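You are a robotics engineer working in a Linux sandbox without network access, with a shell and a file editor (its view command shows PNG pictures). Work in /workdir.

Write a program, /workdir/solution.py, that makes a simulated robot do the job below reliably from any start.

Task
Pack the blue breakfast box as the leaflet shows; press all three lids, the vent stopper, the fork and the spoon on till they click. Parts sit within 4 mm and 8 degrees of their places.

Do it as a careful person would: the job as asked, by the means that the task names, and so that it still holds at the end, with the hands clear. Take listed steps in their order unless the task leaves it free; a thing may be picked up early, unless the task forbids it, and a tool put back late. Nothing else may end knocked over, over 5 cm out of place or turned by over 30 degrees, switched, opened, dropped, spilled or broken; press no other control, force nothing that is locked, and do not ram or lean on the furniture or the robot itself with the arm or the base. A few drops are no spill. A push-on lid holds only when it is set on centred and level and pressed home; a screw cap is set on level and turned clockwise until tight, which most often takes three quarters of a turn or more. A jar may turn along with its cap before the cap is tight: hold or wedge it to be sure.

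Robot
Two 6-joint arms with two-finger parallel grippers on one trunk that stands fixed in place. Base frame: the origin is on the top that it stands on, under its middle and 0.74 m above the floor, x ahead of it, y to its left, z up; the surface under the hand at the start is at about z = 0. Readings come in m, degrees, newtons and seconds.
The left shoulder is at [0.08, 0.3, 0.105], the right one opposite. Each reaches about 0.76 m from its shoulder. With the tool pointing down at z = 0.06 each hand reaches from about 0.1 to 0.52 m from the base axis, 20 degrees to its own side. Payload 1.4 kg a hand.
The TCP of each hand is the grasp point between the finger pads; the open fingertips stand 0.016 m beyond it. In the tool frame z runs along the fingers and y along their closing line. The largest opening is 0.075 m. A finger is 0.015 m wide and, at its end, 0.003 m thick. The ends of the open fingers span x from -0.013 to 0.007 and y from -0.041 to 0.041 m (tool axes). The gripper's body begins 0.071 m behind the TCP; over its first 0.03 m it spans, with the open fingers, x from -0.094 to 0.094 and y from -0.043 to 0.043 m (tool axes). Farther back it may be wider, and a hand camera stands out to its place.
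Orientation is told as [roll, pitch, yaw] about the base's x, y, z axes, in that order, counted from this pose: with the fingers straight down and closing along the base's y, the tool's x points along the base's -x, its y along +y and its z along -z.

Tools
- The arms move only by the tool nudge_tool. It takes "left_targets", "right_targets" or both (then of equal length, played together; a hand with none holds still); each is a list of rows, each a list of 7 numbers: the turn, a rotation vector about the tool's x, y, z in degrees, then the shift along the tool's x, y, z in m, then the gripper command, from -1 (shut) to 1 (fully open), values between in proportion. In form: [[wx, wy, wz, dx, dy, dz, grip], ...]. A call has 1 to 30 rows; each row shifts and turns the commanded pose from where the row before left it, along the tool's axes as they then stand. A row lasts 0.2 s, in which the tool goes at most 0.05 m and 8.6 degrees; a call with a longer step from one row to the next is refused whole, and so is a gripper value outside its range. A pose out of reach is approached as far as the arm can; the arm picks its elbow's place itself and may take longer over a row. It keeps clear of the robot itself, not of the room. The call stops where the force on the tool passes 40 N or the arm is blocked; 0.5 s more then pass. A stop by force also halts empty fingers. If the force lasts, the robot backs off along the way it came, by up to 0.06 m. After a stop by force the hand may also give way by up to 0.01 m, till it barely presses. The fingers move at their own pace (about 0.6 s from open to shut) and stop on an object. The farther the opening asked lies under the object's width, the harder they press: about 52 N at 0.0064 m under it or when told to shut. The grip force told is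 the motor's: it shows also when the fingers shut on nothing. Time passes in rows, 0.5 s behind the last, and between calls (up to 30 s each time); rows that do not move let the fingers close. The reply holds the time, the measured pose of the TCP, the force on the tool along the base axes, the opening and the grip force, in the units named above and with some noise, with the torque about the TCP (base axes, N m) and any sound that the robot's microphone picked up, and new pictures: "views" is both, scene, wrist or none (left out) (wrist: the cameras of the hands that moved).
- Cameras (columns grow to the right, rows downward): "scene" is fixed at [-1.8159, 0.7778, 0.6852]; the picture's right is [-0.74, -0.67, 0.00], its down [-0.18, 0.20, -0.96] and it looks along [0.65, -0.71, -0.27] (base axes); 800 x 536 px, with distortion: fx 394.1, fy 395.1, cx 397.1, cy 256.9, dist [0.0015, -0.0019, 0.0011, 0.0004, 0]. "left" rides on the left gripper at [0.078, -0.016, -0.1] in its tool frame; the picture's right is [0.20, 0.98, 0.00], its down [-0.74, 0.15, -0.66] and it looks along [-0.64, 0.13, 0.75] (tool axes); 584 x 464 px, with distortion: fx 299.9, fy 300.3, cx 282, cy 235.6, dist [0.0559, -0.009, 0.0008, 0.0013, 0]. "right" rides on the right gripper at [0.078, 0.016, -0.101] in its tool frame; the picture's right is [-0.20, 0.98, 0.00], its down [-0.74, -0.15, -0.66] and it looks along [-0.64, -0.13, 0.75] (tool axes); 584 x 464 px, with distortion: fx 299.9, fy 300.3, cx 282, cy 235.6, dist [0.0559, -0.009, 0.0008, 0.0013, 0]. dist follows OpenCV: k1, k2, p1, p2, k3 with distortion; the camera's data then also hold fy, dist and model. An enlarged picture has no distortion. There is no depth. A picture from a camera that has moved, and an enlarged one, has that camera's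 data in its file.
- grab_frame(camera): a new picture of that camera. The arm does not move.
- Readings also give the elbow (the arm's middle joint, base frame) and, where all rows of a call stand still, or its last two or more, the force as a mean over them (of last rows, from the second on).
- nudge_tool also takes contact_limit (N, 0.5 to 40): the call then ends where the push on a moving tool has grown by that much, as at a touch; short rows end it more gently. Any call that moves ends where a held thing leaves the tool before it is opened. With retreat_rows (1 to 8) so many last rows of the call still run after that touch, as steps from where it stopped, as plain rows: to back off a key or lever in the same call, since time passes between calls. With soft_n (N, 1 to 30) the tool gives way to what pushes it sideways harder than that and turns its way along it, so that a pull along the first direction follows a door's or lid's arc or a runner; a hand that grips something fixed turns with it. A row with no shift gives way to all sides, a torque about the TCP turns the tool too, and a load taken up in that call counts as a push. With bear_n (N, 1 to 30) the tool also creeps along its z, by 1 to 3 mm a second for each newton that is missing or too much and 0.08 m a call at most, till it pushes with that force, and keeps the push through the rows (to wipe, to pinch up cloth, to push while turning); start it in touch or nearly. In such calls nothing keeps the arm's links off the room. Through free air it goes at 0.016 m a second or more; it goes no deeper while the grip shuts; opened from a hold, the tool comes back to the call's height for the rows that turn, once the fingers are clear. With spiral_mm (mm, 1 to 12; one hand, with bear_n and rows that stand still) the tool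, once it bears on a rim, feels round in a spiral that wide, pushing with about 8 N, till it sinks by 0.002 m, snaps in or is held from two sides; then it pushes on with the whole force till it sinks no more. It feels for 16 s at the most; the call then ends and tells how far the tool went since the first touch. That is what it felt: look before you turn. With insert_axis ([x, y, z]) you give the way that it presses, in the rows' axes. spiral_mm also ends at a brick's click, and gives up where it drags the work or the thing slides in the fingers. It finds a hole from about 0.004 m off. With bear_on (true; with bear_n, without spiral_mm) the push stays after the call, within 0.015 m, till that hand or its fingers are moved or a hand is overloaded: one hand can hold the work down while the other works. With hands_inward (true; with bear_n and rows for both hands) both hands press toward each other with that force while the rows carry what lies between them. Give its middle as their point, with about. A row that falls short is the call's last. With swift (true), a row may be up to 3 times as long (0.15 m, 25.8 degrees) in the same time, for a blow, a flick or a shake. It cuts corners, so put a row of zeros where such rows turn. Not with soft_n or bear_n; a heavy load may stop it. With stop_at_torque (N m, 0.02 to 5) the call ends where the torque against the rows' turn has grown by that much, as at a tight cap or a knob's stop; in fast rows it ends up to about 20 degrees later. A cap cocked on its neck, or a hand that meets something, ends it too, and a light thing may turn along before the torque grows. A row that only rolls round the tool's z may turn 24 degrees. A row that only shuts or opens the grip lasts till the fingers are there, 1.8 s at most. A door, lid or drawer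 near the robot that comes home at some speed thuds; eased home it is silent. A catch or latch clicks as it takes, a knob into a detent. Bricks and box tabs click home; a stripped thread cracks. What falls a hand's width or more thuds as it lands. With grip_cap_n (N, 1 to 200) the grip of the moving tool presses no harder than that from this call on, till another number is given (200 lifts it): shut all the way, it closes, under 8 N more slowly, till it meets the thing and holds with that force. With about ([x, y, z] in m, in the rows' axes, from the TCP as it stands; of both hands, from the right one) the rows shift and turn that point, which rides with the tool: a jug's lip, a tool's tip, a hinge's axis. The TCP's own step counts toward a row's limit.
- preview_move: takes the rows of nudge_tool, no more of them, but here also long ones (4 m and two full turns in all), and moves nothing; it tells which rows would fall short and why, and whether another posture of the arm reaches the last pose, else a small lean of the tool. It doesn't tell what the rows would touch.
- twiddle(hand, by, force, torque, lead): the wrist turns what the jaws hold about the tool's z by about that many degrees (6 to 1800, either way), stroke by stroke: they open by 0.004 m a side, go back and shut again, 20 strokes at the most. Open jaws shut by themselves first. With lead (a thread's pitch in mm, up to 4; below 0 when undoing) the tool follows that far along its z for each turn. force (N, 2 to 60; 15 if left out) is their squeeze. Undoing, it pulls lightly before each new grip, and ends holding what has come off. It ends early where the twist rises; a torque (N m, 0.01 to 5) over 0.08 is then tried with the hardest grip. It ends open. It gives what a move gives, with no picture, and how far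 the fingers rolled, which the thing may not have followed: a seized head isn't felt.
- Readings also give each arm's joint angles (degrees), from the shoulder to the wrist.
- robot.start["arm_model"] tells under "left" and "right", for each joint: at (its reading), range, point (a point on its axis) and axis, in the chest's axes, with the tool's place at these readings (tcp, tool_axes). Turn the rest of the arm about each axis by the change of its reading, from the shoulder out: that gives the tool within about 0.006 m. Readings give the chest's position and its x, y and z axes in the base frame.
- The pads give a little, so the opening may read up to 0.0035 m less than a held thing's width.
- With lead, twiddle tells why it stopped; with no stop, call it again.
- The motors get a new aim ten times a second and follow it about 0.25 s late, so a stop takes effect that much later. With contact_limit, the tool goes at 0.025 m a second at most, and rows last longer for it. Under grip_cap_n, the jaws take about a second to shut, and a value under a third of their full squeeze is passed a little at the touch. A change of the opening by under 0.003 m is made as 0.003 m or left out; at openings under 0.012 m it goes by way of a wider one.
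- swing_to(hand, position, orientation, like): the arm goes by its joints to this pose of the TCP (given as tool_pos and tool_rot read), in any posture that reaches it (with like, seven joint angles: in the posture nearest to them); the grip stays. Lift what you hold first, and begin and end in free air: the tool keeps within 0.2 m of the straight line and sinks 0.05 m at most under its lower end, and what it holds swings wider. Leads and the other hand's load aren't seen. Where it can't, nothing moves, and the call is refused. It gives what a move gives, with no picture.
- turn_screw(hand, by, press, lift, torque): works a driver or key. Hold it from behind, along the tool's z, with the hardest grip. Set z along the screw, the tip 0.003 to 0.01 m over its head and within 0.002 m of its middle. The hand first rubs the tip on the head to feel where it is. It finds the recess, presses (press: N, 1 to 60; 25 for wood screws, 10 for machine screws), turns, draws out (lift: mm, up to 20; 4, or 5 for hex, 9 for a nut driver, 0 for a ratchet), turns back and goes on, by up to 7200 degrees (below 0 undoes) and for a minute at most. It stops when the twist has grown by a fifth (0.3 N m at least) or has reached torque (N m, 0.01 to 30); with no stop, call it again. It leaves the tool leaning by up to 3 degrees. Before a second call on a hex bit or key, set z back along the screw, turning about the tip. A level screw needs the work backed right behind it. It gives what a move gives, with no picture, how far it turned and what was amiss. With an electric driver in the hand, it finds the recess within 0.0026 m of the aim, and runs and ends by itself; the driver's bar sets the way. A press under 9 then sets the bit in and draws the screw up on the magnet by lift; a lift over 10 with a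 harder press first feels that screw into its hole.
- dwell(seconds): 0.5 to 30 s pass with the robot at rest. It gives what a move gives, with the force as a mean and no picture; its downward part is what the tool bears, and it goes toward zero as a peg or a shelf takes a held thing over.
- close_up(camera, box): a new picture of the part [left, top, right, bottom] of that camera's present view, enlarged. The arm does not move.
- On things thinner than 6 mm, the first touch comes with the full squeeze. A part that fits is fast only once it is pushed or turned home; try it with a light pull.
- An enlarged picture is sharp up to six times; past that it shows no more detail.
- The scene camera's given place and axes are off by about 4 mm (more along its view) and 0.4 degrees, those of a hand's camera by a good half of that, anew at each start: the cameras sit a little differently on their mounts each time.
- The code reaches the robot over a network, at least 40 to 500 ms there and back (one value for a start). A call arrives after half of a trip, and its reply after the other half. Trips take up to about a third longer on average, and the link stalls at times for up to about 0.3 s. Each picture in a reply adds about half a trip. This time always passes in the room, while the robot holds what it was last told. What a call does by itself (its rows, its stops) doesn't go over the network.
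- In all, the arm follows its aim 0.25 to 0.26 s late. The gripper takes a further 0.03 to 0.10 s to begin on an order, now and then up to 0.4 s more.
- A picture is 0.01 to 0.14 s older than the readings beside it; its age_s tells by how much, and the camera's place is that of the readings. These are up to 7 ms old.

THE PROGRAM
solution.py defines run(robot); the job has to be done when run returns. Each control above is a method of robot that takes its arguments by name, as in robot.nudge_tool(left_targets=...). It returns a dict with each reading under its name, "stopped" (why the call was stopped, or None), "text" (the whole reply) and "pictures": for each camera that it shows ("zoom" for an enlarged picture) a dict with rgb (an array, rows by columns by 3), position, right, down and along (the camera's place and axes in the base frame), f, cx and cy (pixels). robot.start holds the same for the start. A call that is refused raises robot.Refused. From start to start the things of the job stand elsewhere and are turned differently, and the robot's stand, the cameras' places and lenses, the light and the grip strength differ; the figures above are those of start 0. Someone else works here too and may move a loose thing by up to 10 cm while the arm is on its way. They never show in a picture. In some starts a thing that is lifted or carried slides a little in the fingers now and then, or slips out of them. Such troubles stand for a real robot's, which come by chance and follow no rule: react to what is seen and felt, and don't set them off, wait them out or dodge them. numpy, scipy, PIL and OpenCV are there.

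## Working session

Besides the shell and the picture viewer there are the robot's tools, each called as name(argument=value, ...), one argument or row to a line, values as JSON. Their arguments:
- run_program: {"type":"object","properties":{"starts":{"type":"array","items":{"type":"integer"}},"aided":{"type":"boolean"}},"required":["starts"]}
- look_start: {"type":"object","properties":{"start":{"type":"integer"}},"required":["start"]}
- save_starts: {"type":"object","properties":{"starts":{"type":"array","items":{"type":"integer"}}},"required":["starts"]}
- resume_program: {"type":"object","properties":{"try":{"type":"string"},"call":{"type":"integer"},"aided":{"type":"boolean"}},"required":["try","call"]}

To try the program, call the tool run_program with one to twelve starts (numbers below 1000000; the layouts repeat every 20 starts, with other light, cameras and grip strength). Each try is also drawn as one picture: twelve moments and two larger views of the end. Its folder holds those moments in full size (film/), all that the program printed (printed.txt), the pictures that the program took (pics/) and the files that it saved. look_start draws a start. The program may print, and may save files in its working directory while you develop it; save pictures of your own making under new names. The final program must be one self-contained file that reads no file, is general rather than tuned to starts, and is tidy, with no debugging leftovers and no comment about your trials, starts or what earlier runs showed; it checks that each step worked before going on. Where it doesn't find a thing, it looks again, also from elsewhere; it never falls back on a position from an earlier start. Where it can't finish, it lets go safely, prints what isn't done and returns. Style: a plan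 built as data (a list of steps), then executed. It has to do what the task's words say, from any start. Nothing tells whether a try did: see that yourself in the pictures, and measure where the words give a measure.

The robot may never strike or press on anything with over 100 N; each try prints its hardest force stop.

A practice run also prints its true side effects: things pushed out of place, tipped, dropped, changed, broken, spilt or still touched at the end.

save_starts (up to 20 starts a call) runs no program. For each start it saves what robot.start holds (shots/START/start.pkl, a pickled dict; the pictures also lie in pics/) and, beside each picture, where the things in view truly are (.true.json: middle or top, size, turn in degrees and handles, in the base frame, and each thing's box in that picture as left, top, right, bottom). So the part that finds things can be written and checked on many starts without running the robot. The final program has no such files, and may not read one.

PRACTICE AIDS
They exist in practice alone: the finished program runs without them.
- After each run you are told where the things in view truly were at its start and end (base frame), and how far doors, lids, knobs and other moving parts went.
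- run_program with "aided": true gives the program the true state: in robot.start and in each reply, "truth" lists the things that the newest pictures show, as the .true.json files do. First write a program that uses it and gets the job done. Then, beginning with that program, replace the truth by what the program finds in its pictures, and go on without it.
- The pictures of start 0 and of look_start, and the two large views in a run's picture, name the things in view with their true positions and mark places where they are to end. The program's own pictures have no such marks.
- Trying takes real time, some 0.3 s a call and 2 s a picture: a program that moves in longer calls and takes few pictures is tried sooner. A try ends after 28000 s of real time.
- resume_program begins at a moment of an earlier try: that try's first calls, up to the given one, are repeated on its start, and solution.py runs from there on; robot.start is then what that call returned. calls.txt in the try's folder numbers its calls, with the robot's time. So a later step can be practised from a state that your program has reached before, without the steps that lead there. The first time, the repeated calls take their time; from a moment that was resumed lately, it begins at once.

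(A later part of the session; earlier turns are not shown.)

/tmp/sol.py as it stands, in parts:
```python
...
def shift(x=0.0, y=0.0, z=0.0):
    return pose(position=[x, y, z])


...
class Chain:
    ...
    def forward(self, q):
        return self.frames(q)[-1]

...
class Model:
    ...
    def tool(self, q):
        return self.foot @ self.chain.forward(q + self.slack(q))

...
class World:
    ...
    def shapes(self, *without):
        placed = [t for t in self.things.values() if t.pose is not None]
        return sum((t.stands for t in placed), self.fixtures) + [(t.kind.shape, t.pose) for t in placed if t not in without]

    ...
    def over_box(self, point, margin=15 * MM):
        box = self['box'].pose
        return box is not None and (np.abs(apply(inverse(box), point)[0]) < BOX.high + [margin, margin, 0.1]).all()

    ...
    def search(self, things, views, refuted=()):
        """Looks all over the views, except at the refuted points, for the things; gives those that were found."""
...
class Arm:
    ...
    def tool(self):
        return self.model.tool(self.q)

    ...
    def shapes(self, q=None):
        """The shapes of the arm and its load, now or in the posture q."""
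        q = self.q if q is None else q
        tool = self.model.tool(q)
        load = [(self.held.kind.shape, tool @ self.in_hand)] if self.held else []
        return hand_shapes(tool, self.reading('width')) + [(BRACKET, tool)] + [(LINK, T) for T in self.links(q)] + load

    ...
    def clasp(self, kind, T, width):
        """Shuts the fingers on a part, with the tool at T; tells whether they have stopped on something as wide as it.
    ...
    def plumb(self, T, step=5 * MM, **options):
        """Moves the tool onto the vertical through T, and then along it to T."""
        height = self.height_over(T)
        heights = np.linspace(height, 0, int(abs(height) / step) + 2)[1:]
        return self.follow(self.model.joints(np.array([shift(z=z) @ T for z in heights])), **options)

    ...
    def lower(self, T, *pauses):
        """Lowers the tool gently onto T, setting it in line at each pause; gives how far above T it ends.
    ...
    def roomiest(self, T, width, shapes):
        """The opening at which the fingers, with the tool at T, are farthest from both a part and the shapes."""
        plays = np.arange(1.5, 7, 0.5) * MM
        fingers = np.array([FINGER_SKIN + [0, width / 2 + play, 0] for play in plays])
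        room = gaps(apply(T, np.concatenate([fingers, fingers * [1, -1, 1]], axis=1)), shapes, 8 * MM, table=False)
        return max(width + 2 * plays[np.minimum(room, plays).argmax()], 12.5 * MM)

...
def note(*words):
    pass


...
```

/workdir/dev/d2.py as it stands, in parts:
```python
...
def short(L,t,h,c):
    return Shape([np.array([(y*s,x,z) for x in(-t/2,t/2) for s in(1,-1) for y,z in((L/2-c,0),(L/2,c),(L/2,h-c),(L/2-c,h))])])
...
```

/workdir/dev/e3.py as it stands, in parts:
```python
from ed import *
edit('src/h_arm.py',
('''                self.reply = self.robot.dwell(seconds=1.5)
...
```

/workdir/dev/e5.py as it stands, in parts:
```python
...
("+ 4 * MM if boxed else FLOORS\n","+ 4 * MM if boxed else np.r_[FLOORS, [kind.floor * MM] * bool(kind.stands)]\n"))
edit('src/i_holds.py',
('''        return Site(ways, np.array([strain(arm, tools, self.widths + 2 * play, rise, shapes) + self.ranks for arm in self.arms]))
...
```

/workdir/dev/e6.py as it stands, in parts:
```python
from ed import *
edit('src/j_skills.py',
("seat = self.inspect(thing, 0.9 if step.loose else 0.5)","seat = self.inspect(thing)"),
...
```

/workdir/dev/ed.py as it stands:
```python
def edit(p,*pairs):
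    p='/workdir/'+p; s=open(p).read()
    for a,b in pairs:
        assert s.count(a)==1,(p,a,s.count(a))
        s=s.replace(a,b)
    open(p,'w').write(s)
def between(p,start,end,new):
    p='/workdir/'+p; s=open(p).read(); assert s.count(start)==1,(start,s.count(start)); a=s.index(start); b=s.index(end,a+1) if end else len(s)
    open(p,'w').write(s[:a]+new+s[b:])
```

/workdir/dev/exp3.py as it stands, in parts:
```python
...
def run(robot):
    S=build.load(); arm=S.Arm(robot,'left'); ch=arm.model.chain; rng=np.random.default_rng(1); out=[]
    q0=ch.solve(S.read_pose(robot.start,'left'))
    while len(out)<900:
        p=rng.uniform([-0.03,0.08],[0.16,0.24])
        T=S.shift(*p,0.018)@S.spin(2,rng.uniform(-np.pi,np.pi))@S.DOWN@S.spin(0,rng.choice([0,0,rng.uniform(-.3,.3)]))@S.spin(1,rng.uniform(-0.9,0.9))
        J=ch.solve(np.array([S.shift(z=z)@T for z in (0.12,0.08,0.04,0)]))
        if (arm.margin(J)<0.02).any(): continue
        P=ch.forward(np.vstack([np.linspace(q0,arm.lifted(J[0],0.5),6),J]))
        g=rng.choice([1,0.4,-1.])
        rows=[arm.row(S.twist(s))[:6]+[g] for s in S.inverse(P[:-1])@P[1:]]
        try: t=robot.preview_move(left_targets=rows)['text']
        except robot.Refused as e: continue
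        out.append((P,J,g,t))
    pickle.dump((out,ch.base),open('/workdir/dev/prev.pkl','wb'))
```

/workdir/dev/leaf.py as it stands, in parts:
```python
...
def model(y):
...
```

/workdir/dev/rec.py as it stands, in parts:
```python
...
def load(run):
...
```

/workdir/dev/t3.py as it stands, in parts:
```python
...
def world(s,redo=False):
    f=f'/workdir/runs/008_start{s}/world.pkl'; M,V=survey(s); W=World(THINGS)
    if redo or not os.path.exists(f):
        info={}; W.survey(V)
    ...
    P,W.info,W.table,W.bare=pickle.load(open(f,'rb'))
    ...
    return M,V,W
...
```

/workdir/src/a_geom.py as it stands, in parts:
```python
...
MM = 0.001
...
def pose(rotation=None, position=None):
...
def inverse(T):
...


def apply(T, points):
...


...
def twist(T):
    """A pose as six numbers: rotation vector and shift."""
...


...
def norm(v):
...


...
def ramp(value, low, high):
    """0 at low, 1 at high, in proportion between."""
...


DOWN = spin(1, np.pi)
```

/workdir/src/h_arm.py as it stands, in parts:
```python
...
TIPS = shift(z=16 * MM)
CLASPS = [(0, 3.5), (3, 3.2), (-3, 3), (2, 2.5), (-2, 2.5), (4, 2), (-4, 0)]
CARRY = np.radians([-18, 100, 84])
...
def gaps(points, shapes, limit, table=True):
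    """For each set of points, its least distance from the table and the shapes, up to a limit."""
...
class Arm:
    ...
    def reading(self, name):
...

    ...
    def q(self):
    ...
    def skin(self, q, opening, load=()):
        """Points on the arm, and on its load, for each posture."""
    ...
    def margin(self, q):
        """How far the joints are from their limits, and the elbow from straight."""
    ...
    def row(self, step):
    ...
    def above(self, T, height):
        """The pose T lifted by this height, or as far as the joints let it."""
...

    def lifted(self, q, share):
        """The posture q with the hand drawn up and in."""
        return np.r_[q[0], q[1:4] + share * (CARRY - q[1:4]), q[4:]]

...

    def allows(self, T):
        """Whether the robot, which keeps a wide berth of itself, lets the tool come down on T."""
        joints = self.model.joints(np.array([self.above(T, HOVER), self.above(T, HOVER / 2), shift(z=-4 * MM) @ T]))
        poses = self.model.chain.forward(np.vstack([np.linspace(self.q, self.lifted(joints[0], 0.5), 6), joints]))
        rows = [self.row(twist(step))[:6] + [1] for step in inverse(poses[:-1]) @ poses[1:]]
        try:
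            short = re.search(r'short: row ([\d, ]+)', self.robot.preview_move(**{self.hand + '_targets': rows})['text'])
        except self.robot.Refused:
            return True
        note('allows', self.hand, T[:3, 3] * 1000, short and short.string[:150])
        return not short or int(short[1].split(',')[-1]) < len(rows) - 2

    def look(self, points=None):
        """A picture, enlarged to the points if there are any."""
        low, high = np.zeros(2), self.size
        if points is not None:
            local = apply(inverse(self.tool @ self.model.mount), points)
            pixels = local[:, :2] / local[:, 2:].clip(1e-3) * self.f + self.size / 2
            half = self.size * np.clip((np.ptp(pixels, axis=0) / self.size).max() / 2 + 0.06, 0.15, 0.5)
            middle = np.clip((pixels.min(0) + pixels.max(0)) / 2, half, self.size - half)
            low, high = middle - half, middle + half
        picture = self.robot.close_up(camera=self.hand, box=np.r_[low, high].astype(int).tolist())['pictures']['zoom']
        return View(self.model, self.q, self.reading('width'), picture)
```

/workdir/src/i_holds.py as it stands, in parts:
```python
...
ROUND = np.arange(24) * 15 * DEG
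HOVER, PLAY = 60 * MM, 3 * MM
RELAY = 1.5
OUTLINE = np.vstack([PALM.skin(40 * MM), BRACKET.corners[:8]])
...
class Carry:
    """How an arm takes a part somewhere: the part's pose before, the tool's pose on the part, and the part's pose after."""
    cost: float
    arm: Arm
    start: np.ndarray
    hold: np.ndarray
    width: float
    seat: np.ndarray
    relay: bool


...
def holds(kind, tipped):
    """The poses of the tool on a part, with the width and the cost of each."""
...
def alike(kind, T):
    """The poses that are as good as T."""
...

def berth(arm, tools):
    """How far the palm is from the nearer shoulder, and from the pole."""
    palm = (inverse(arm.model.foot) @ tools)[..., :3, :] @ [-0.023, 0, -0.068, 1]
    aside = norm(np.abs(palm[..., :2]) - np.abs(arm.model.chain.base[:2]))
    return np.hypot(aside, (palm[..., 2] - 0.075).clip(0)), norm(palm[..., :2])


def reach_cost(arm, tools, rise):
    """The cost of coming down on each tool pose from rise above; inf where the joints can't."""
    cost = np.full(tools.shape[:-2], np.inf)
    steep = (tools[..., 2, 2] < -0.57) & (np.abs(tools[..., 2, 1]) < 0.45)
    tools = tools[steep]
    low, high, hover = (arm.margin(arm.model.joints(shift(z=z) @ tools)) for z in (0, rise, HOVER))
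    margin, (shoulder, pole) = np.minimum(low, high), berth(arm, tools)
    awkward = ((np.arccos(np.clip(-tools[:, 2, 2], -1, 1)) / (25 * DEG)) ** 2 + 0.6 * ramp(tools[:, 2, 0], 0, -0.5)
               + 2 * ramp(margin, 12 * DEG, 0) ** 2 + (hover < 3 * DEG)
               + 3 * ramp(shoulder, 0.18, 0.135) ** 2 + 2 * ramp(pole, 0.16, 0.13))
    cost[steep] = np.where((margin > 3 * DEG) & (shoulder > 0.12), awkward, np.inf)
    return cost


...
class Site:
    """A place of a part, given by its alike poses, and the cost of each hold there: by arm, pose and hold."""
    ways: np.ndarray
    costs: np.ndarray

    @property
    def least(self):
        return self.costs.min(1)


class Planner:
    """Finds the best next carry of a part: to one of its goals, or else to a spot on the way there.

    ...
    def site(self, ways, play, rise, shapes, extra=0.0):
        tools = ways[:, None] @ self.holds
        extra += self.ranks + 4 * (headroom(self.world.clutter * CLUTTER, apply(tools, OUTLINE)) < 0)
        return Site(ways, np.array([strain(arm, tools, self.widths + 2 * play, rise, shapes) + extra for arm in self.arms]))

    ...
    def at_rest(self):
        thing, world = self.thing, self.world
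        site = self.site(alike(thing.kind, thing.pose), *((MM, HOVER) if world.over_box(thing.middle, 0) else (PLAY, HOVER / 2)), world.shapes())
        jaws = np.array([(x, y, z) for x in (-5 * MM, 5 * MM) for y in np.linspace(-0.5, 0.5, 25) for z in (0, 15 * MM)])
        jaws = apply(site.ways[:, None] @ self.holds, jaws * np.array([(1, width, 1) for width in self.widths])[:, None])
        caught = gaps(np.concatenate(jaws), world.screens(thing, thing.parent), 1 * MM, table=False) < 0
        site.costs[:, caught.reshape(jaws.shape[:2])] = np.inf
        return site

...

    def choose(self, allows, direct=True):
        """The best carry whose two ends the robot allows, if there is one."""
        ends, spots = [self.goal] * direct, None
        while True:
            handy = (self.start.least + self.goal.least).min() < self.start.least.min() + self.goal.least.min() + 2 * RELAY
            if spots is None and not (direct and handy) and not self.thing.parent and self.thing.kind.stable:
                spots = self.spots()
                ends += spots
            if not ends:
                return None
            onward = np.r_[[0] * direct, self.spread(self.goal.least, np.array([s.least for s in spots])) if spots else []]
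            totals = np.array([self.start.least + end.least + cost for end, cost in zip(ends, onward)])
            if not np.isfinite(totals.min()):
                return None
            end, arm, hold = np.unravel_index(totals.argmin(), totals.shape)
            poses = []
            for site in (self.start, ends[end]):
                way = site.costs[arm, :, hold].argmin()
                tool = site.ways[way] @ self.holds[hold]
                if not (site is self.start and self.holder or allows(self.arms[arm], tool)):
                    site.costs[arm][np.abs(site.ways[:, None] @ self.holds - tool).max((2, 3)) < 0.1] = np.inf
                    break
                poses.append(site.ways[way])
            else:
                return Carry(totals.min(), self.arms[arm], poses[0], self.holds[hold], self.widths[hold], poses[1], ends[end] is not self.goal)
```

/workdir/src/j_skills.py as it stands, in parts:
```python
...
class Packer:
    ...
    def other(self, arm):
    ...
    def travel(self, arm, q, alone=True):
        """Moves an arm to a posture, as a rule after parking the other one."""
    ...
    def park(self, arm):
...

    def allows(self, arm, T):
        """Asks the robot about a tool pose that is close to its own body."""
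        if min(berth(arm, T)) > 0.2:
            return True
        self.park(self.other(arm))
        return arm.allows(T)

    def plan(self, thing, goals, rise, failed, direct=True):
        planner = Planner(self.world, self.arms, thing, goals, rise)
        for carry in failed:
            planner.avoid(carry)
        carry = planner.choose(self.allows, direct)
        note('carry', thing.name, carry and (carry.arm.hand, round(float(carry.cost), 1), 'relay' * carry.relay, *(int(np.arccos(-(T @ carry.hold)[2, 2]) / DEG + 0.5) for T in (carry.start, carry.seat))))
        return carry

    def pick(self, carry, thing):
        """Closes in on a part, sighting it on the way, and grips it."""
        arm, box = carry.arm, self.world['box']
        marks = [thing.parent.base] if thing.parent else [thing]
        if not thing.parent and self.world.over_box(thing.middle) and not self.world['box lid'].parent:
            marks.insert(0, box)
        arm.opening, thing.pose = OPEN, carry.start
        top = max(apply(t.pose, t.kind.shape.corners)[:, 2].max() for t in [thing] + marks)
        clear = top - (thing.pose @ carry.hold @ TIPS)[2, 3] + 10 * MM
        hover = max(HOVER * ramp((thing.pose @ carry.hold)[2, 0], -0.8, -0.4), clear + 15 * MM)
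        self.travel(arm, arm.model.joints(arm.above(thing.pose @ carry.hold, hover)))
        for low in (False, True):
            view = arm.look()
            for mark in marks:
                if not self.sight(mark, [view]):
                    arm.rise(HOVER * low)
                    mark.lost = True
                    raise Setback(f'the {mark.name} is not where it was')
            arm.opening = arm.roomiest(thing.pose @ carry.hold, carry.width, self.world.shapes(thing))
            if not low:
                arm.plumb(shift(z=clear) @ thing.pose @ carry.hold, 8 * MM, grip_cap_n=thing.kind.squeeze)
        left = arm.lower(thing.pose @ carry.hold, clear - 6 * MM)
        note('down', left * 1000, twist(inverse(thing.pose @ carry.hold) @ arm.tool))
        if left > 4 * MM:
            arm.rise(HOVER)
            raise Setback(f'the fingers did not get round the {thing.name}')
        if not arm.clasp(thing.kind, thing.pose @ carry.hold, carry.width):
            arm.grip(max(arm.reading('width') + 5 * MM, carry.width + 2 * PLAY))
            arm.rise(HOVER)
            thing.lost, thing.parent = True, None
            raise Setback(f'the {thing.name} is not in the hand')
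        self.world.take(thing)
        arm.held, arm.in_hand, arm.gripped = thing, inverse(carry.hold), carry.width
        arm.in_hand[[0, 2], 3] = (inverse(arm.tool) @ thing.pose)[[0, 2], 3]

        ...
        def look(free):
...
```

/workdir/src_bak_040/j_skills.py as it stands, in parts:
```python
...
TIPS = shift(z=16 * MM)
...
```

View /workdir/v/a.png

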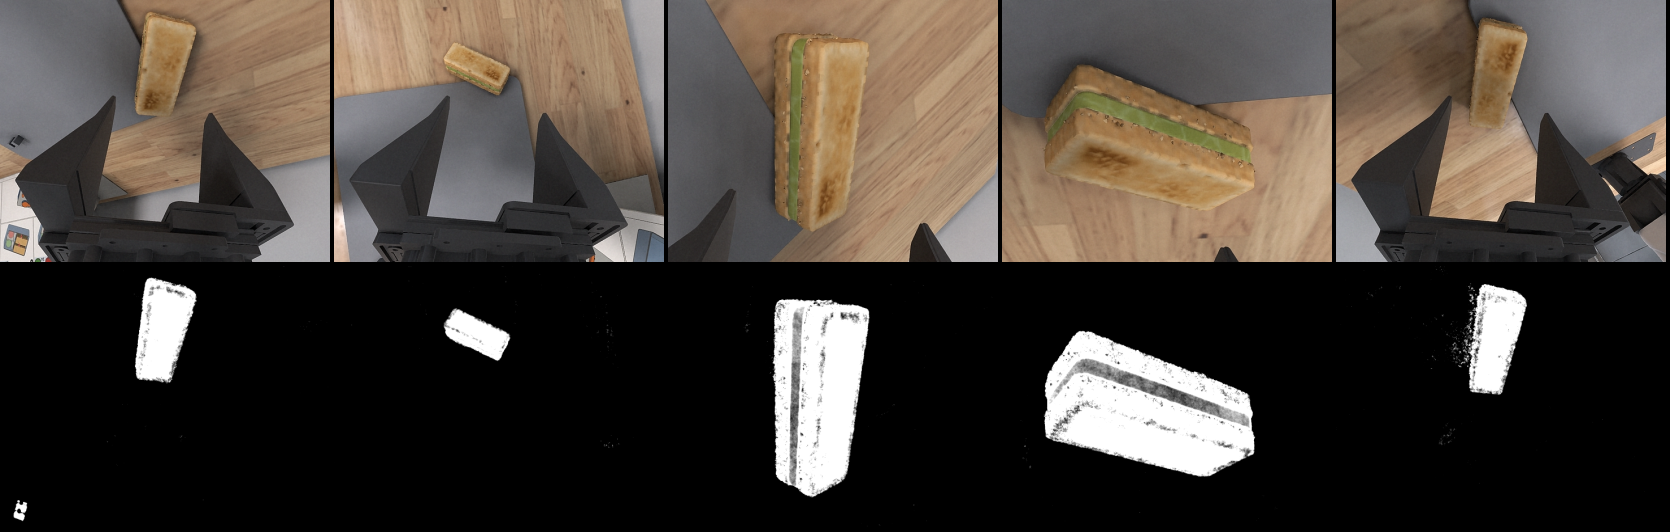

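```bash
cd /workdir; for f in runs/0[2-6]*/log.txt; do awk -v r=$(basename $(dirname $f)) '/ STEP /{s=$3" "$4" "$5} /hand is empty/{print r, s}' $f; done | sort | uniq -c | awk '{$1=$1};1' | tr '\n' ';'; echo; ls runs/0[2-6]*/log.txt | wc -l; for f in runs/0[2-6]*/log.txt; do awk -v r=$(basename $(dirname $f)) '/ STEP /{s=$3" "$4" "$5} /left the tool/{print r, s}' $f; done | sort | uniq -c | awk '{$1=$1};1' | tr '\n' ';'
```

```text
1 020_start14 second sandwich;1 028_start34 second sandwich;2 040_start43 green pot;1 040_start43 second sandwich;2 040_start46 second sandwich;1 041_start62 first sandwich;1 041_start64 first sandwich;1 041_start64 second sandwich;1 041_start71 first sandwich;1 041_start77 second sandwich;1 057_start86 second sandwich;1 065_start126 fork;1 065_start127 second sandwich;
63
1 020_start14 first sandwich;1 020_start17 second sandwich;1 020_start18 first sandwich;1 020_start19 second sandwich;1 020_start9 first sandwich;1 020_start9 second sandwich;1 028_start21 second sandwich;2 028_start34 second sandwich;1 028_start35 first sandwich;1 028_start36 second sandwich;1 028_start38 first sandwich;
```

```bash
cd /workdir; cat dev/ed.py; ./py - <<'EOF'
from ed import edit
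edit('src/h_arm.py',
("CLASPS = [(0, 3.5), (3, 3.2), (-3, 3), (2, 2.5), (-2, 2.5), (4, 2), (-4, 0)]","CLASPS = [(0, 2), (3, 2), (-3, 1.5), (2, 1.5), (-2, 1), (4, 1), (-4, 0)]"),
('''    def allows(self, T):
        """Whether the robot, which keeps a wide berth of itself, lets the tool come down on T."""
        joints = self.model.joints(np.array([self.above(T, HOVER), self.above(T, HOVER / 2), shift(z=-4 * MM) @ T]))
''','''    def tightness(self, T):
        """The robot keeps a wide berth of itself: a cost if it only just lets the tool come down on T, inf if it doesn't."""
        around = [shift(x * MM, y * MM) @ T for x, y in ((5, 0), (0, 5), (-5, 0), (0, -5))]
        joints = self.model.joints(np.array([self.above(T, HOVER), self.above(T, HOVER / 2), shift(z=-4 * MM) @ T, *around]))
'''),
('''        except self.robot.Refused:
            return True
        note('allows', self.hand, T[:3, 3] * 1000, short and short.string[:150])
        return not short or int(short[1].split(',')[-1]) < len(rows) - 2
''','''        except self.robot.Refused:
            return 1
        note('allows', self.hand, T[:3, 3] * 1000, short and short.string[:150])
        from_end = {len(rows) - int(row) for row in short[1].split(',')} if short else set()
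        return np.inf if from_end & {4, 5, 6} else 4 * any(row < 4 for row in from_end)
'''))
EOF
./py - <<'EOF'
import rec,re
s,c=rec.load('/workdir/runs/065_start124')[:2]
p=[x for x in c if x[0]=='preview_move']
print([(len(x[1].get('left_targets') or x[1].get('right_targets')),re.search(r'short: (.{40})|every.*',x[2]['text'])[0]) for x in p[:40:4]])
EOF
```

```text
def edit(p,*pairs):
    p='/workdir/'+p; s=open(p).read()
    for a,b in pairs:
        assert s.count(a)==1,(p,a,s.count(a))
        s=s.replace(a,b)
    open(p,'w').write(s)
def between(p,start,end,new):
    p='/workdir/'+p; s=open(p).read(); assert s.count(start)==1,(start,s.count(start)); a=s.index(start); b=s.index(end,a+1) if end else len(s)
    open(p,'w').write(s[:a]+new+s[b:])
[(8, 'short: row 7, 8 (row 7: the arm would meet the '), (8, 'short: row 7, 8 (row 7: the arm would meet the '), (8, 'short: row 7, 8 (row 7: the arm would meet the '), (8, 'short: row 7, 8 (row 7: the arm would meet the '), (8, 'short: row 7, 8 (row 7: the arm would meet the '), (8, 'short: row 7, 8 (row 7: the arm would meet the '), (8, 'short: row 7, 8 (row 7: the arm would meet the '), (8, 'short: row 8 (row 8: the arm would meet the rob'), (8, 'short: row 7, 8 (row 7: the arm would meet the '), (8, 'short: row 7, 8 (row 7: the arm would meet the ')]
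```

```bash
cd /workdir; ./py - <<'EOF'
import pickle,re,collections
D,base=pickle.load(open('prev.pkl','rb'))
print(collections.Counter(re.search(r'short: (.*?)\(|every.*',t)[0] for P,J,g,t in D).most_common(30))
from ed import edit
edit('src/i_holds.py',
("HOVER, PLAY = 60 * MM, 3 * MM\n","HOVER, PLAY, ASIDE = 60 * MM, 3 * MM, 10 * MM\nCRAMPED = 0.2\n"),
('''    """How an arm takes a part somewhere: the part's pose before, the tool's pose on the part, and the part's pose after."""
''','''    """How an arm takes a part somewhere: the part's pose when gripped, the tool's pose on it, and its pose after.

    Close to the robot, the shutting fingers may first draw the part aside to where it is gripped.
    """
'''),
('''    costs: np.ndarray

    @property
''','''    costs: np.ndarray

    @cached_property
    def asked(self):
        """The holds about which the robot has been asked."""
        return np.zeros(self.costs.shape, bool)

    @property
'''),
('''        site = self.site(alike(thing.kind, thing.pose), *((MM, HOVER) if world.over_box(thing.middle, 0) else (PLAY, HOVER / 2)), world.shapes())
''','''        ways, boxed = alike(thing.kind, thing.pose), world.over_box(thing.middle, 0)
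        cramped = not boxed and min(berth(self.arms[0], shift(*thing.middle) @ DOWN)) < CRAMPED
        asides = np.repeat([0, ASIDE, -ASIDE] if cramped and thing.kind.stable else [0], len(ways))
        ways = np.resize(ways, (len(asides), 4, 4)) @ np.array([shift(y=aside) for aside in asides])
        asides = np.abs(asides[:, None])
        site = self.site(ways, asides + (MM if boxed else PLAY), HOVER if boxed else HOVER / 2, world.shapes(), asides / ASIDE)
'''),
("        extra += self.ranks + 4 *","        extra = extra + self.ranks + 4 *"),
("    def choose(self, allows, direct=True):","    def choose(self, tightness, direct=True):"),
('''                tool = site.ways[way] @ self.holds[hold]
                if not (site is self.start and self.holder or allows(self.arms[arm], tool)):
                    site.costs[arm][np.abs(site.ways[:, None] @ self.holds - tool).max((2, 3)) < 0.1] = np.inf
                    break
''','''                if not (site is self.start and self.holder or site.asked[arm, way, hold]):
                    tools = site.ways[:, None] @ self.holds
                    same = (np.abs(tools - tools[way, hold]) < [0.1, 0.1, 0.1, 6 * MM]).all((2, 3))
                    site.costs[arm][same & ~site.asked[arm]] += tightness(self.arms[arm], tools[way, hold])
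                    site.asked[arm] |= same
                    break
'''))
edit('src/j_skills.py',
('''    def allows(self, arm, T):
        """Asks the robot about a tool pose that is close to its own body."""
        if min(berth(arm, T)) > 0.2:
            return True
        self.park(self.other(arm))
        return arm.allows(T)
''','''    def tightness(self, arm, T):
        """Asks the robot about a tool pose that is close to its own body."""
        if min(berth(arm, T)) > CRAMPED:
            return 0
        self.park(self.other(arm))
        return arm.tightness(T)
'''),
("planner.choose(self.allows, direct)","planner.choose(self.tightness, direct)"),
('''        arm.opening, thing.pose = OPEN, carry.start
        top = max(apply(t.pose, t.kind.shape.corners)[:, 2].max() for t in [thing] + marks)
        clear = top - (thing.pose @ carry.hold @ TIPS)[2, 3] + 10 * MM
        hover = max(HOVER * ramp((thing.pose @ carry.hold)[2, 0], -0.8, -0.4), clear + 15 * MM)
        self.travel(arm, arm.model.joints(arm.above(thing.pose @ carry.hold, hover)))
''','''        aside, tool = carry.start[:3, 3] - thing.pose[:3, 3], carry.start @ carry.hold
        arm.opening, thing.pose = OPEN, shift(*-aside) @ carry.start
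        top = max(apply(t.pose, t.kind.shape.corners)[:, 2].max() for t in [thing] + marks)
        clear = top - (tool @ TIPS)[2, 3] + 10 * MM
        self.travel(arm, arm.model.joints(arm.above(tool, max(HOVER * ramp(tool[2, 0], -0.8, -0.4), clear + 15 * MM))))
'''),
('''            arm.opening = arm.roomiest(thing.pose @ carry.hold, carry.width, self.world.shapes(thing))
            if not low:
                arm.plumb(shift(z=clear) @ thing.pose @ carry.hold, 8 * MM, grip_cap_n=thing.kind.squeeze)
        left = arm.lower(thing.pose @ carry.hold, clear - 6 * MM)
        note('down', left * 1000, twist(inverse(thing.pose @ carry.hold) @ arm.tool))
''','''            tool = shift(*aside) @ thing.pose @ carry.hold
            arm.opening = arm.roomiest(tool, carry.width + 2 * norm(aside), self.world.shapes(thing))
            if not low:
                arm.plumb(shift(z=clear) @ tool, 8 * MM, grip_cap_n=thing.kind.squeeze)
        left = arm.lower(tool, clear - 6 * MM)
        note('down', left * 1000, twist(inverse(tool) @ arm.tool), aside * 1000)
'''),
("        if not arm.clasp(thing.kind, thing.pose @ carry.hold, carry.width):","        if not arm.clasp(thing.kind, tool, carry.width):"),
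)
EOF
grep -n "^def shift" -A8 src/a_geom.py; grep -n "^def spin" -A14 src/a_geom.py; echo "065_start124 165 2" > dev/resume.txt
```

```text
[('every row is in reach', 295), ('short: row 8, 9 (', 191), ('short: row 9 (', 167), ('short: row 7, 8, 9 (', 123), ('short: row 6, 7, 8, 9 (', 57), ('short: row 5, 6, 7, 8, 9 (', 31), ('short: row 4, 5, 6, 7, 8, 9 (', 29), ('short: row 5 (', 3), ('short: row 4 (', 1), ('short: row 4, 5 (', 1), ('short: row 4, 7, 8, 9 (', 1), ('short: row 5, 8, 9 (', 1)]
52:def shift(x=0.0, y=0.0, z=0.0):
53-    return pose(position=[x, y, z])
54-
55-
56-def spin(axis, angle):
57-    """Turns about axis 0, 1 or 2; angle may be an array."""
58-    angle = np.asarray(angle, float)
59-    T = np.zeros(angle.shape + (4, 4))
60-    i, j = (axis + 1) % 3, (axis + 2) % 3
56:def spin(axis, angle):
57-    """Turns about axis 0, 1 or 2; angle may be an array."""
58-    angle = np.asarray(angle, float)
59-    T = np.zeros(angle.shape + (4, 4))
60-    i, j = (axis + 1) % 3, (axis + 2) % 3
61-    T[..., axis, axis] = T[..., 3, 3] = 1
62-    T[..., i, i] = T[..., j, j] = np.cos(angle)
63-    T[..., j, i] = np.sin(angle)
64-    T[..., i, j] = -T[..., j, i]
65-    return T
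66-
67-
68-def inverse(T):
69-    return np.linalg.inv(T)
70-
```

resume_program(
  try="065_start124",
  call=165,
  aided=true,
)

```text
start 124: the program ran to its end; ended at 509 s after 140 calls; force stops 0; side effects: none; picture: runs/073_start124/film.png
truly, at the start (base frame, m): blue breakfast box middle [0.322, 0.031, 0.028], turned -73.0 degrees; long divider middle [0.404, 0.228, 0.033], turned -90.0 degrees; short divider middle [0.259, 0.23, 0.033], turned 0.0 degrees; green dip pot middle [0.233, 0.189, 0.028], turned -86.0 degrees; red dip pot middle [0.234, 0.395, 0.028], turned -90.0 degrees; toasted sandwich middle [0.451, 0.381, 0.026], turned -62.0 degrees; toasted sandwich middle [0.306, 0.483, 0.026], turned -41.0 degrees; green pot lid middle [0.314, 0.31, 0.015], turned -90.0 degrees; red pot lid middle [0.019, 0.147, 0.005], turned 150.0 degrees; box lid middle [0.404, -0.225, 0.026], turned -90.0 degrees; orange vent stopper middle [0.446, -0.073, 0.009], turned -44.0 degrees; orange fork middle [0.234, -0.209, 0.023], turned -90.0 degrees; orange spoon middle [0.294, -0.208, 0.023], turned -90.0 degrees; grey packing board middle [0.344, 0.335, 0.013], turned -90.0 degrees; black packing board middle [0.344, -0.255, 0.009], turned -90.0 degrees; napkin middle [0.326, -0.52, 0.024], its own corners [[0.333, -0.535, 0.001], [0.389, -0.601, 0.005], [0.402, -0.529, 0.031], [0.207, -0.433, 0.003]], 23% lying open
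truly, at the end (base frame, m): blue breakfast box middle [0.322, 0.032, 0.028], turned -73.0 degrees; long divider middle [0.328, 0.011, 0.027], turned -73.0 degrees; short divider middle [0.338, -0.022, 0.027], turned -72.0 degrees; green dip pot middle [0.367, -0.015, 0.022], turned -145.0 degrees; red dip pot middle [0.309, -0.034, 0.022], turned -13.0 degrees; toasted sandwich middle [0.451, 0.381, 0.026], turned -62.0 degrees; toasted sandwich middle [0.306, 0.483, 0.026], turned -41.0 degrees; green pot lid middle [0.314, 0.31, 0.015], turned -90.0 degrees; red pot lid middle [0.109, 0.092, 0.005], turned 152.0 degrees; box lid middle [0.404, -0.225, 0.026], turned -90.0 degrees; orange vent stopper middle [0.446, -0.073, 0.009], turned -44.0 degrees; orange fork middle [0.234, -0.209, 0.023], turned -90.0 degrees; orange spoon middle [0.294, -0.208, 0.023], turned -90.0 degrees; napkin middle [0.326, -0.52, 0.024], its own corners [[0.333, -0.535, 0.001], [0.389, -0.601, 0.005], [0.402, -0.529, 0.031], [0.207, -0.433, 0.003]], 23% lying open; grey packing board middle [0.344, 0.335, 0.013], turned -90.0 degrees; black packing board middle [0.344, -0.255, 0.009], turned -90.0 degrees
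Stopped, as the red pot lid does not go into its place. Not done: red pot lid, green pot lid
```

```bash
cd /workdir; ./lg 073_start124 28 290 190 | grep -v "allows.*would fall" | head -90; grep -c allows runs/073_start124/log.txt
```

```text
['065_start124', '165', '2']
 .43 l n18 [168.3 530.9 218.5] F [2 3 2] w75 g0 
#75/0 allows right [33.3 136.6 19.6] None
#76/0 allows right [197.2 66.2 19.6] None
#76/0 carry red pot lid ('right', 6.6, 'relay', 10, 10)
 .77 r n30 [20.3 135.2 85.1] F [-0 -5 -1] w75 g0 
#78/1 sight red pot lid [0 0 0 0.7 -0.3 0.5] m0.95 s271
 .79 r n6 grip=200 [20.7 134.2 42.4] F [0 4 2] w75 g0 
#80/2 sight red pot lid [0 0 0.1 -1 0 0.1] m0.90 s255
 .81 r n2 cont=15 [20.2 133.9 35.2] F [0 4 1] w75 g0 
 .82 r n2 cont=15 [20.2 135.6 24.8] F [1 0 1] w75 g0 
#82/2 down -0.453 [0 -0.2 -0.1 -0.4 0.5 0.4] [-2.6 -9.7 0 ]
 .83 r n1 [20.3 136 23.9] F [1 1 1] w47 g55 
 .84 r n1 [20.3 136 23.9] F [1 0 1] w47 g56 
 .85 r n6 [21.2 135.3 82.4] F [1 0 -1] w47 g56 
 .88 r n65 [56.6 77.7 69.3] F [0 -1 -0] w47 g56 
#88/2 setback the arm fell short
#89/2 carry red pot lid ('right', 4.3, 'relay', 3, 10)
 .91 r n38 [57.4 77.4 69.4] F [-0 2 1] w47 g56 {'right hand out of reach, approached as far as the arm can': "row 1 (row 1: the arm would meet the robot's body; short by 0.004 m and 3 degree
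#91/2 setback the arm fell short
#92/2 carry red pot lid ('right', 4.3, 'relay', 3, 10)
 .94 r n38 [57.4 77.3 69.4] F [0 2 0] w47 g56 {'right hand out of reach, approached as far as the arm can': "row 1 (row 1: the arm would meet the robot's body; short by 0.003 m and 3 degrees
#94/2 setback the arm fell short
#95/2 carry red pot lid ('right', 4.3, 'relay', 3, 10)
 .97 r n38 [57.5 77.2 69.4] F [-0 1 1] w47 g56 {'right hand out of reach, approached as far as the arm can': "row 1 (row 1: the arm would meet the robot's body; short by 0.003 m and 3 degree
#97/2 setback the arm fell short
#98/2 carry red pot lid ('right', 4.3, 'relay', 3, 10)
 .100 r n38 [57.5 77.2 69.5] F [-0 -0 1] w47 g56 {'right hand out of reach, approached as far as the arm can': "row 1 (row 1: the arm would meet the robot's body; short by 0.003 m and 3 degr
#100/2 setback the arm fell short
#101/2 carry red pot lid ('right', 4.3, 'relay', 3, 10)
 .103 r n38 [57.5 77.2 69.5] F [1 1 0] w47 g56 {'right hand out of reach, approached as far as the arm can': "row 1 (row 1: the arm would meet the robot's body; short by 0.004 m and 3 degree
#103/2 setback the arm fell short
#104/2 carry red pot lid ('right', 4.3, 'relay', 3, 10)
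 .106 r n38 [57.5 77.1 69.5] F [0 0 -0] w47 g56 {'right hand out of reach, approached as far as the arm can': "row 1 (row 1: the arm would meet the robot's body; short by 0.003 m and 3 degre
#106/2 setback the arm fell short
#107/2 carry red pot lid ('right', 4.3, 'relay', 3, 10)
 .109 r n38 [57.6 77.1 69.6] F [-1 0 0] w47 g56 {'right hand out of reach, approached as far as the arm can': "row 2 (row 2: the arm would meet the robot's body; short by 0.003 m and 3 degre
#109/2 setback the arm fell short
#110/2 carry red pot lid ('right', 4.3, 'relay', 3, 10)
 .112 r n38 [57.6 77.1 69.6] F [0 -0 -0] w47 g56 {'right hand out of reach, approached as far as the arm can': "row 1 (row 1: the arm would meet the robot's body; short by 0.003 m and 3 degr
#112/2 setback the arm fell short
#113/2 carry red pot lid ('right', 4.3, 'relay', 3, 10)
 .115 r n38 [57.6 77.1 69.6] F [-0 -0 0] w47 g56 {'right hand out of reach, approached as far as the arm can': "row 1 (row 1: the arm would meet the robot's body; short by 0.003 m and 3 degr
#115/2 setback the arm fell short
#116/2 carry red pot lid ('right', 4.3, 'relay', 3, 10)
 .118 r n38 [57.6 77.1 69.6] F [0 0 0] w47 g56 {'right hand out of reach, approached as far as the arm can': "row 1 (row 1: the arm would meet the robot's body; short by 0.004 m and 3 degree
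#118/2 setback the arm fell short
#119/2 carry red pot lid ('right', 4.3, 'relay', 3, 10)
 .121 r n38 [57.6 77.1 69.6] F [1 -0 1] w47 g56 {'right hand out of reach, approached as far as the arm can': "row 2 (row 2: the arm would meet the robot's body; short by 0.003 m and 3 degre
#121/2 setback the arm fell short
#122/2 carry red pot lid ('right', 4.3, 'relay', 3, 10)
 .124 r n38 [57.6 77.1 69.6] F [0 1 0] w47 g56 {'right hand out of reach, approached as far as the arm can': "row 1 (row 1: the arm would meet the robot's body; short by 0.003 m and 3 degree
#124/2 setback the arm fell short
#125/2 carry red pot lid ('right', 4.3, 'relay', 3, 10)
 .127 r n38 [57.6 77.1 69.6] F [1 1 -2] w47 g56 {'right hand out of reach, approached as far as the arm can': "row 1 (row 1: the arm would meet the robot's body; short by 0.003 m and 3 degre
#127/2 setback the arm fell short
#128/2 carry red pot lid ('right', 4.3, 'relay', 3, 10)
 .130 r n38 [57.6 77.1 69.6] F [-0 0 -1] w47 g56 {'right hand out of reach, approached as far as the arm can': "row 1 (row 1: the arm would meet the robot's body; short by 0.003 m and 3 degr
#130/2 setback the arm fell short
#131/2 carry red pot lid ('right', 4.3, 'relay', 3, 10)
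 .133 r n38 [57.7 77.1 69.6] F [0 -0 1] w47 g56 {'right hand out of reach, approached as far as the arm can': "row 2 (row 2: the arm would meet the robot's body; short by 0.004 m and 3 degre
#133/2 setback the arm fell short
#134/2 allows right [127.1 89.7 18.2] None
#134/2 carry red pot lid ('right', 6.7, 'relay', 3, 10)
 .135 r n17 [114.9 88.2 66.1] F [1 4 1] w47 g56 
 .136 r n8 cont=15 [113.7 91 28.4] F [0 0 1] w47 g55 
 .137 r n2 cont=15 [113.5 90.3 22.6] F [2 4 3] w47 g56 
 .138 r n1 [113.3 90.4 22.2] F [0 -0 -0] w61 g0 
 .139 r n6 [113.1 88.1 79 ] F [1 -0 -2] w61 g0 
 .140 r n27 [169.5 -531 217.4] F [0 -1 1] w61 g0 
91
```

```bash
cd /workdir; ./py - <<'EOF'
from ed import edit,between
between('src/h_arm.py','    def lifted(self, q, share):','    def look(self','''    def berth(self, tools):
        """How far the palm is from the nearer shoulder, and from the pole."""
        palm = (inverse(self.model.foot) @ tools)[..., :3, :] @ [-0.023, 0, -0.068, 1]
        aside = norm(np.abs(palm[..., :2]) - np.abs(self.model.chain.base[:2]))
        return np.hypot(aside, (palm[..., 2] - 0.075).clip(0)), norm(palm[..., :2])

    def cramped(self, tools):
        """Whether the robot, which keeps a wide berth of itself, might balk at any of the tool poses."""
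        return np.min(self.berth(tools)) < 0.2

    def balks(self, joints):
        """The postures of a way that the robot would stop short of, numbered from its end."""
        poses = self.model.chain.forward(np.vstack([self.q, joints]))
        rows = [self.row(twist(step))[:6] + [1] for step in inverse(poses[:-1]) @ poses[1:]]
        try:
            short = re.search(r'short: row ([\\d, ]+)', self.robot.preview_move(**{self.hand + '_targets': rows})['text'])
        except self.robot.Refused:
            return set()
        note('allows', self.hand, poses[-1, :3, 3] * 1000, short and short.string[:150])
        return {len(rows) - int(row) for row in short[1].split(',')} if short else set()

    def tightness(self, T):
        """A cost if the robot only just lets the tool come down on T, and inf if it doesn't."""
        around = [shift(x * MM, y * MM) @ T for x, y in ((5, 0), (0, 5), (-5, 0), (0, -5))]
        joints = self.model.joints(np.array([self.above(T, HOVER), self.above(T, HOVER / 2), shift(z=-4 * MM) @ T, *around]))
        balks = self.balks(np.vstack([np.linspace(self.q, self.lifted(joints[0], 0.5), 6)[1:], joints]))
        return np.inf if balks & {4, 5, 6} else 4 * bool(balks & {0, 1, 2, 3})

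    def lifted(self, q, share):
        """The posture q with the hand drawn up and in."""
        return np.r_[q[0], q[1:4] + share * (CARRY - q[1:4]), q[4:]]

    def outside(self, q, way):
        """The posture q, with the hand moved this way if it is cramped there."""
        tool = self.model.tool(q)
        moved = self.model.joints(shift(*way) @ tool)
        return moved if any(way) and self.cramped(tool) and self.margin(moved) > 0 else q

    def route(self, goal, shapes):
        """A way through joint space that keeps clear of the shapes and the robot, lifted as far as that takes."""
        load = [apply(self.in_hand, self.held.kind.shape.skin(10 * MM))] if self.held else []
        start, pace, routes = self.q, 0.05 if self.held else 0.09, []
        for way, lift in product([(0, 0, 0), (0.12, 0, 0.02), (0.06, 0, 0.12)], (0, 0.1, 0.2, 0.35, 0.6, 1)):
            first, last = self.outside(start, way), self.outside(goal, way)
            corners = [start, first, self.lifted(first, lift), self.lifted(last, lift), last, goal]
            path = np.vstack([np.linspace(a, b, int(np.abs(b - a).max() / pace) + 2)[1:]
                              for a, b in zip(corners, corners[1:]) if (a != b).any()])
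            if any(np.array_equal(path, tried) for _, tried in routes):
                continue
            room = gaps(self.skin(np.vstack([start, path]), max(self.opening, self.reading('width')), load), shapes, 30 * MM)
            steps = np.arange(len(room))
            wanted = np.minimum(np.minimum(room[0] + 4 * MM * steps, room[-1] + 4 * MM * steps[::-1]), 28 * MM)
            spare = (room - wanted).min() + 3 * MM
            if self.cramped(self.model.tool(path)) and self.balks(path[::-(len(path) // 30 + 1)][::-1]) - {0}:
                spare = min(spare, 0) - 25 * MM
            routes.append((spare, path))
            if spare > 0:
                break
        return max(routes, key=lambda route: route[0])[1]

''')
between('src/i_holds.py','def berth(arm, tools):','def reach_cost','')
edit('src/i_holds.py',("CRAMPED = 0.2\n",""),("berth(arm, tools)","arm.berth(tools)"),
("        cramped = not boxed and min(berth(self.arms[0], shift(*thing.middle) @ DOWN)) < CRAMPED\n","        cramped = not boxed and self.arms[0].cramped(shift(*thing.middle) @ DOWN)\n"))
edit('src/j_skills.py',("        if min(berth(arm, T)) > CRAMPED:","        if not arm.cramped(T):"))
EOF
grep -n "berth" src/*.py
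```

```text
src/h_arm.py:211:    def berth(self, tools):
src/h_arm.py:218:        """Whether the robot, which keeps a wide berth of itself, might balk at any of the tool poses."""
src/h_arm.py:219:        return np.min(self.berth(tools)) < 0.2
src/i_holds.py:51:    margin, (shoulder, pole) = np.minimum(low, high), arm.berth(tools)
```

resume_program(
  try="065_start124",
  call=165,
  aided=true,
)

```text
start 124: the program ran to its end; ended at 501 s after 187 calls; force stops 0; side effects: none; picture: runs/074_start124/film.png
truly, at the start (base frame, m): blue breakfast box middle [0.322, 0.031, 0.028], turned -73.0 degrees; long divider middle [0.404, 0.228, 0.033], turned -90.0 degrees; short divider middle [0.259, 0.23, 0.033], turned 0.0 degrees; green dip pot middle [0.233, 0.189, 0.028], turned -86.0 degrees; red dip pot middle [0.234, 0.395, 0.028], turned -90.0 degrees; toasted sandwich middle [0.451, 0.381, 0.026], turned -62.0 degrees; toasted sandwich middle [0.306, 0.483, 0.026], turned -41.0 degrees; green pot lid middle [0.314, 0.31, 0.015], turned -90.0 degrees; red pot lid middle [0.019, 0.147, 0.005], turned 150.0 degrees; box lid middle [0.404, -0.225, 0.026], turned -90.0 degrees; orange vent stopper middle [0.446, -0.073, 0.009], turned -44.0 degrees; orange fork middle [0.234, -0.209, 0.023], turned -90.0 degrees; orange spoon middle [0.294, -0.208, 0.023], turned -90.0 degrees; grey packing board middle [0.344, 0.335, 0.013], turned -90.0 degrees; black packing board middle [0.344, -0.255, 0.009], turned -90.0 degrees; napkin middle [0.326, -0.52, 0.024], its own corners [[0.333, -0.535, 0.001], [0.389, -0.601, 0.005], [0.402, -0.529, 0.031], [0.207, -0.433, 0.003]], 23% lying open
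truly, at the end (base frame, m): blue breakfast box middle [0.323, 0.029, 0.028], turned -73.0 degrees; long divider middle [0.328, 0.009, 0.027], turned -73.0 degrees; short divider middle [0.339, -0.025, 0.027], turned -72.0 degrees; green dip pot middle [0.368, -0.017, 0.022], turned -145.0 degrees; red dip pot middle [0.309, -0.036, 0.022], turned -13.0 degrees; toasted sandwich middle [0.451, 0.381, 0.026], turned -62.0 degrees; toasted sandwich middle [0.306, 0.483, 0.026], turned -41.0 degrees; green pot lid middle [0.368, -0.017, 0.037], turned -145.0 degrees; red pot lid middle [0.309, -0.036, 0.037], turned 168.0 degrees; box lid middle [0.404, -0.225, 0.026], turned -90.0 degrees; orange vent stopper middle [0.446, -0.073, 0.009], turned -44.0 degrees; orange fork middle [0.234, -0.209, 0.023], turned -90.0 degrees; orange spoon middle [0.294, -0.208, 0.023], turned -90.0 degrees; napkin middle [0.326, -0.52, 0.024], its own corners [[0.333, -0.535, 0.001], [0.389, -0.601, 0.005], [0.402, -0.529, 0.031], [0.207, -0.433, 0.003]], 23% lying open; grey packing board middle [0.344, 0.335, 0.013], turned -90.0 degrees; black packing board middle [0.344, -0.255, 0.009], turned -90.0 degrees
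```

```bash
cd /workdir; ./lg 074_start124 28 290 170 | grep -v "allows.*would fall" | grep '^#\|reach' | head -60; grep -c allows runs/074_start124/log.txt
```

```text
#75/0 allows right [20.1 130.5 24.7] None
#76/0 allows right [183.3 54 21.3] None
#76/0 carry red pot lid ('right', 6.6, 'relay', 10, 10)
#77/0 allows right [20.8 134.8 84.7] None
#79/1 sight red pot lid [0 0 0.2 0.5 -0.3 0.4] m0.95 s271
#81/2 sight red pot lid [0 0 -0.1 0.1 0.2 -0.1] m0.91 s255
#83/2 down -0.65 [0 0.1 -0.2 -0.2 1 0.6] [-2.6 -9.7 0 ]
#92/2 allows right [184.2 58.5 65.4] None
#93/2 allows right [184.2 58.5 65.4] None
#94/2 allows right [184.2 58.5 65.4] None
#95/2 allows right [184.2 58.5 65.4] None
#96/2 allows right [184.2 58.5 65.4] None
#97/2 allows right [184.2 58.5 65.4] None
#98/2 allows right [184.2 58.5 65.4] None
#106/2 allows right [184.8 53.6 20.9] None
#106/2 carry red pot lid ('right', 1.2, '', 0, 0)
#107/2 allows right [185.5 58 81 ] None
#109/3 sight red pot lid [0 0 -0.1 -0.8 0.4 0.5] m0.68 s249
#111/4 sight red pot lid [0 0 -0.3 -0.1 0.4 0] m0.63 s235
#113/4 down 0.57 [0.1 0.2 -0.1 -0.4 0.4 -0.6] [0 0 0]
#117/4 allows right [308.8 -35.7 93.4] None
#118/4 allows right [308.8 -35.7 93.4] None
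#119/4 allows right [308.8 -35.7 93.4] None
#125/5 sight box [0 0.1 0 0.3 0.4 -0.8] m0.91 s293
#126/6 watcher box [0 0.4 0.4 -0.2 1.2 -3.1] m0.96 s259
#126/6 held red pot lid [0 -0.6 0 0.4 -0.1 0.5] m0.96 s284
#126/6 sight box [0 0.1 0 0 0.1 -0.1] m0.92 s556
#126/6 sight red pot [0 0 0 0.1 -0.3 0.9] m0.86 s100
#126/6 onto est(58.9 -31.4 22.8 0) true(59.3 -31.7 22 0 t0)
#126/6 at est(58.1 -33.7 80.2 0) true(58.7 -33.6 80 0 t0)
#129/7 sight box [-0.1 0 -0.3 0.1 -0.2 0.1] m0.85 s400
#130/8 watcher box [0 0.2 0.1 -0.1 1.1 -3.1] m0.95 s261
#130/8 held red pot lid [0.1 0.1 0 0.1 0.1 0.1] m0.96 s268
#130/8 sight box [0 0 0 0 0 0] m0.88 s661
#130/8 sight red pot [0 0 0 0.3 0.1 0] m0.65 s26
#130/8 onto est(58.9 -31.1 22.8 0) true(59.3 -31.7 22 0 t0)
#130/8 at est(58.8 -31.3 55.7 0) true(59.3 -31.7 56 0 t1)
#134/9 sight box [0 0 0.1 -0.4 0.5 0] m0.97 s380
#135/10 watcher box [0.1 0.3 0.1 -0.7 1.9 -3.2] m0.97 s229
#135/10 held red pot lid [0 -0.1 0 0 0 0] m0.89 s148
#135/10 sight box [0 0 0.1 0.1 0 -0.1] m0.94 s609
#135/10 at est(59.3 -31.2 39.2 0) true(59.3 -31.7 39 0 t1)
#135/10 down 0.404 1.09 1.1
#136/10 press 10 [0.1 -0.1 0 -0.5 0.2 1.5]
#137/10 press 15 [0.1 -0.2 0 -0.5 0 1.8]
#138/10 press 20 [0.2 -0.1 0.1 -0.8 -0.5 2.3]
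#139/10 press 25 [0.2 -0.3 0.1 -0.7 -0.9 2.8]
#140/10 press 30 [0.3 -0.1 0.1 -0.5 -0.6 3.6]
#141/10 press 35 [0.3 -0.1 0.1 -0.4 -0.9 3.8]
#142/10 press 40 [0.4 0.1 0.2 -0.7 -1.4 4.8]
#143/10 pressed True [-0.2 -0.2 0.2 0.4 -1.2 1.6]
#149/11 sight box [0.1 0 -0.1 0.8 -1.8 0.6] m1.00 s379
#149/11 sight red pot lid [0 0 0 -0.7 1.5 0.8] m1.00 s302
#149/11 seated [0 0 0 -1.1 -0.4 0.8] est(58.4 -31.6 37.9 0) true(58.4 -31.4 37 0 t0)
#149/11 STEP green pot lid
#149/11 carry green pot lid ('left', 3.1, '', 0, 0)
#153/12 sight green pot lid [-0.1 0 -0.1 -0.5 -1.5 0.8] m0.93 s249
#155/13 sight green pot lid [-0.1 0 0.1 0.2 0.8 0] m0.90 s236
#157/13 down 0.269 [0.1 0.2 0 0.1 -0.6 -0.3] [0 0 0]
#164/14 sight box [0.1 -0.3 0 -1.9 -1.9 -0.4] m0.92 s270
93
```

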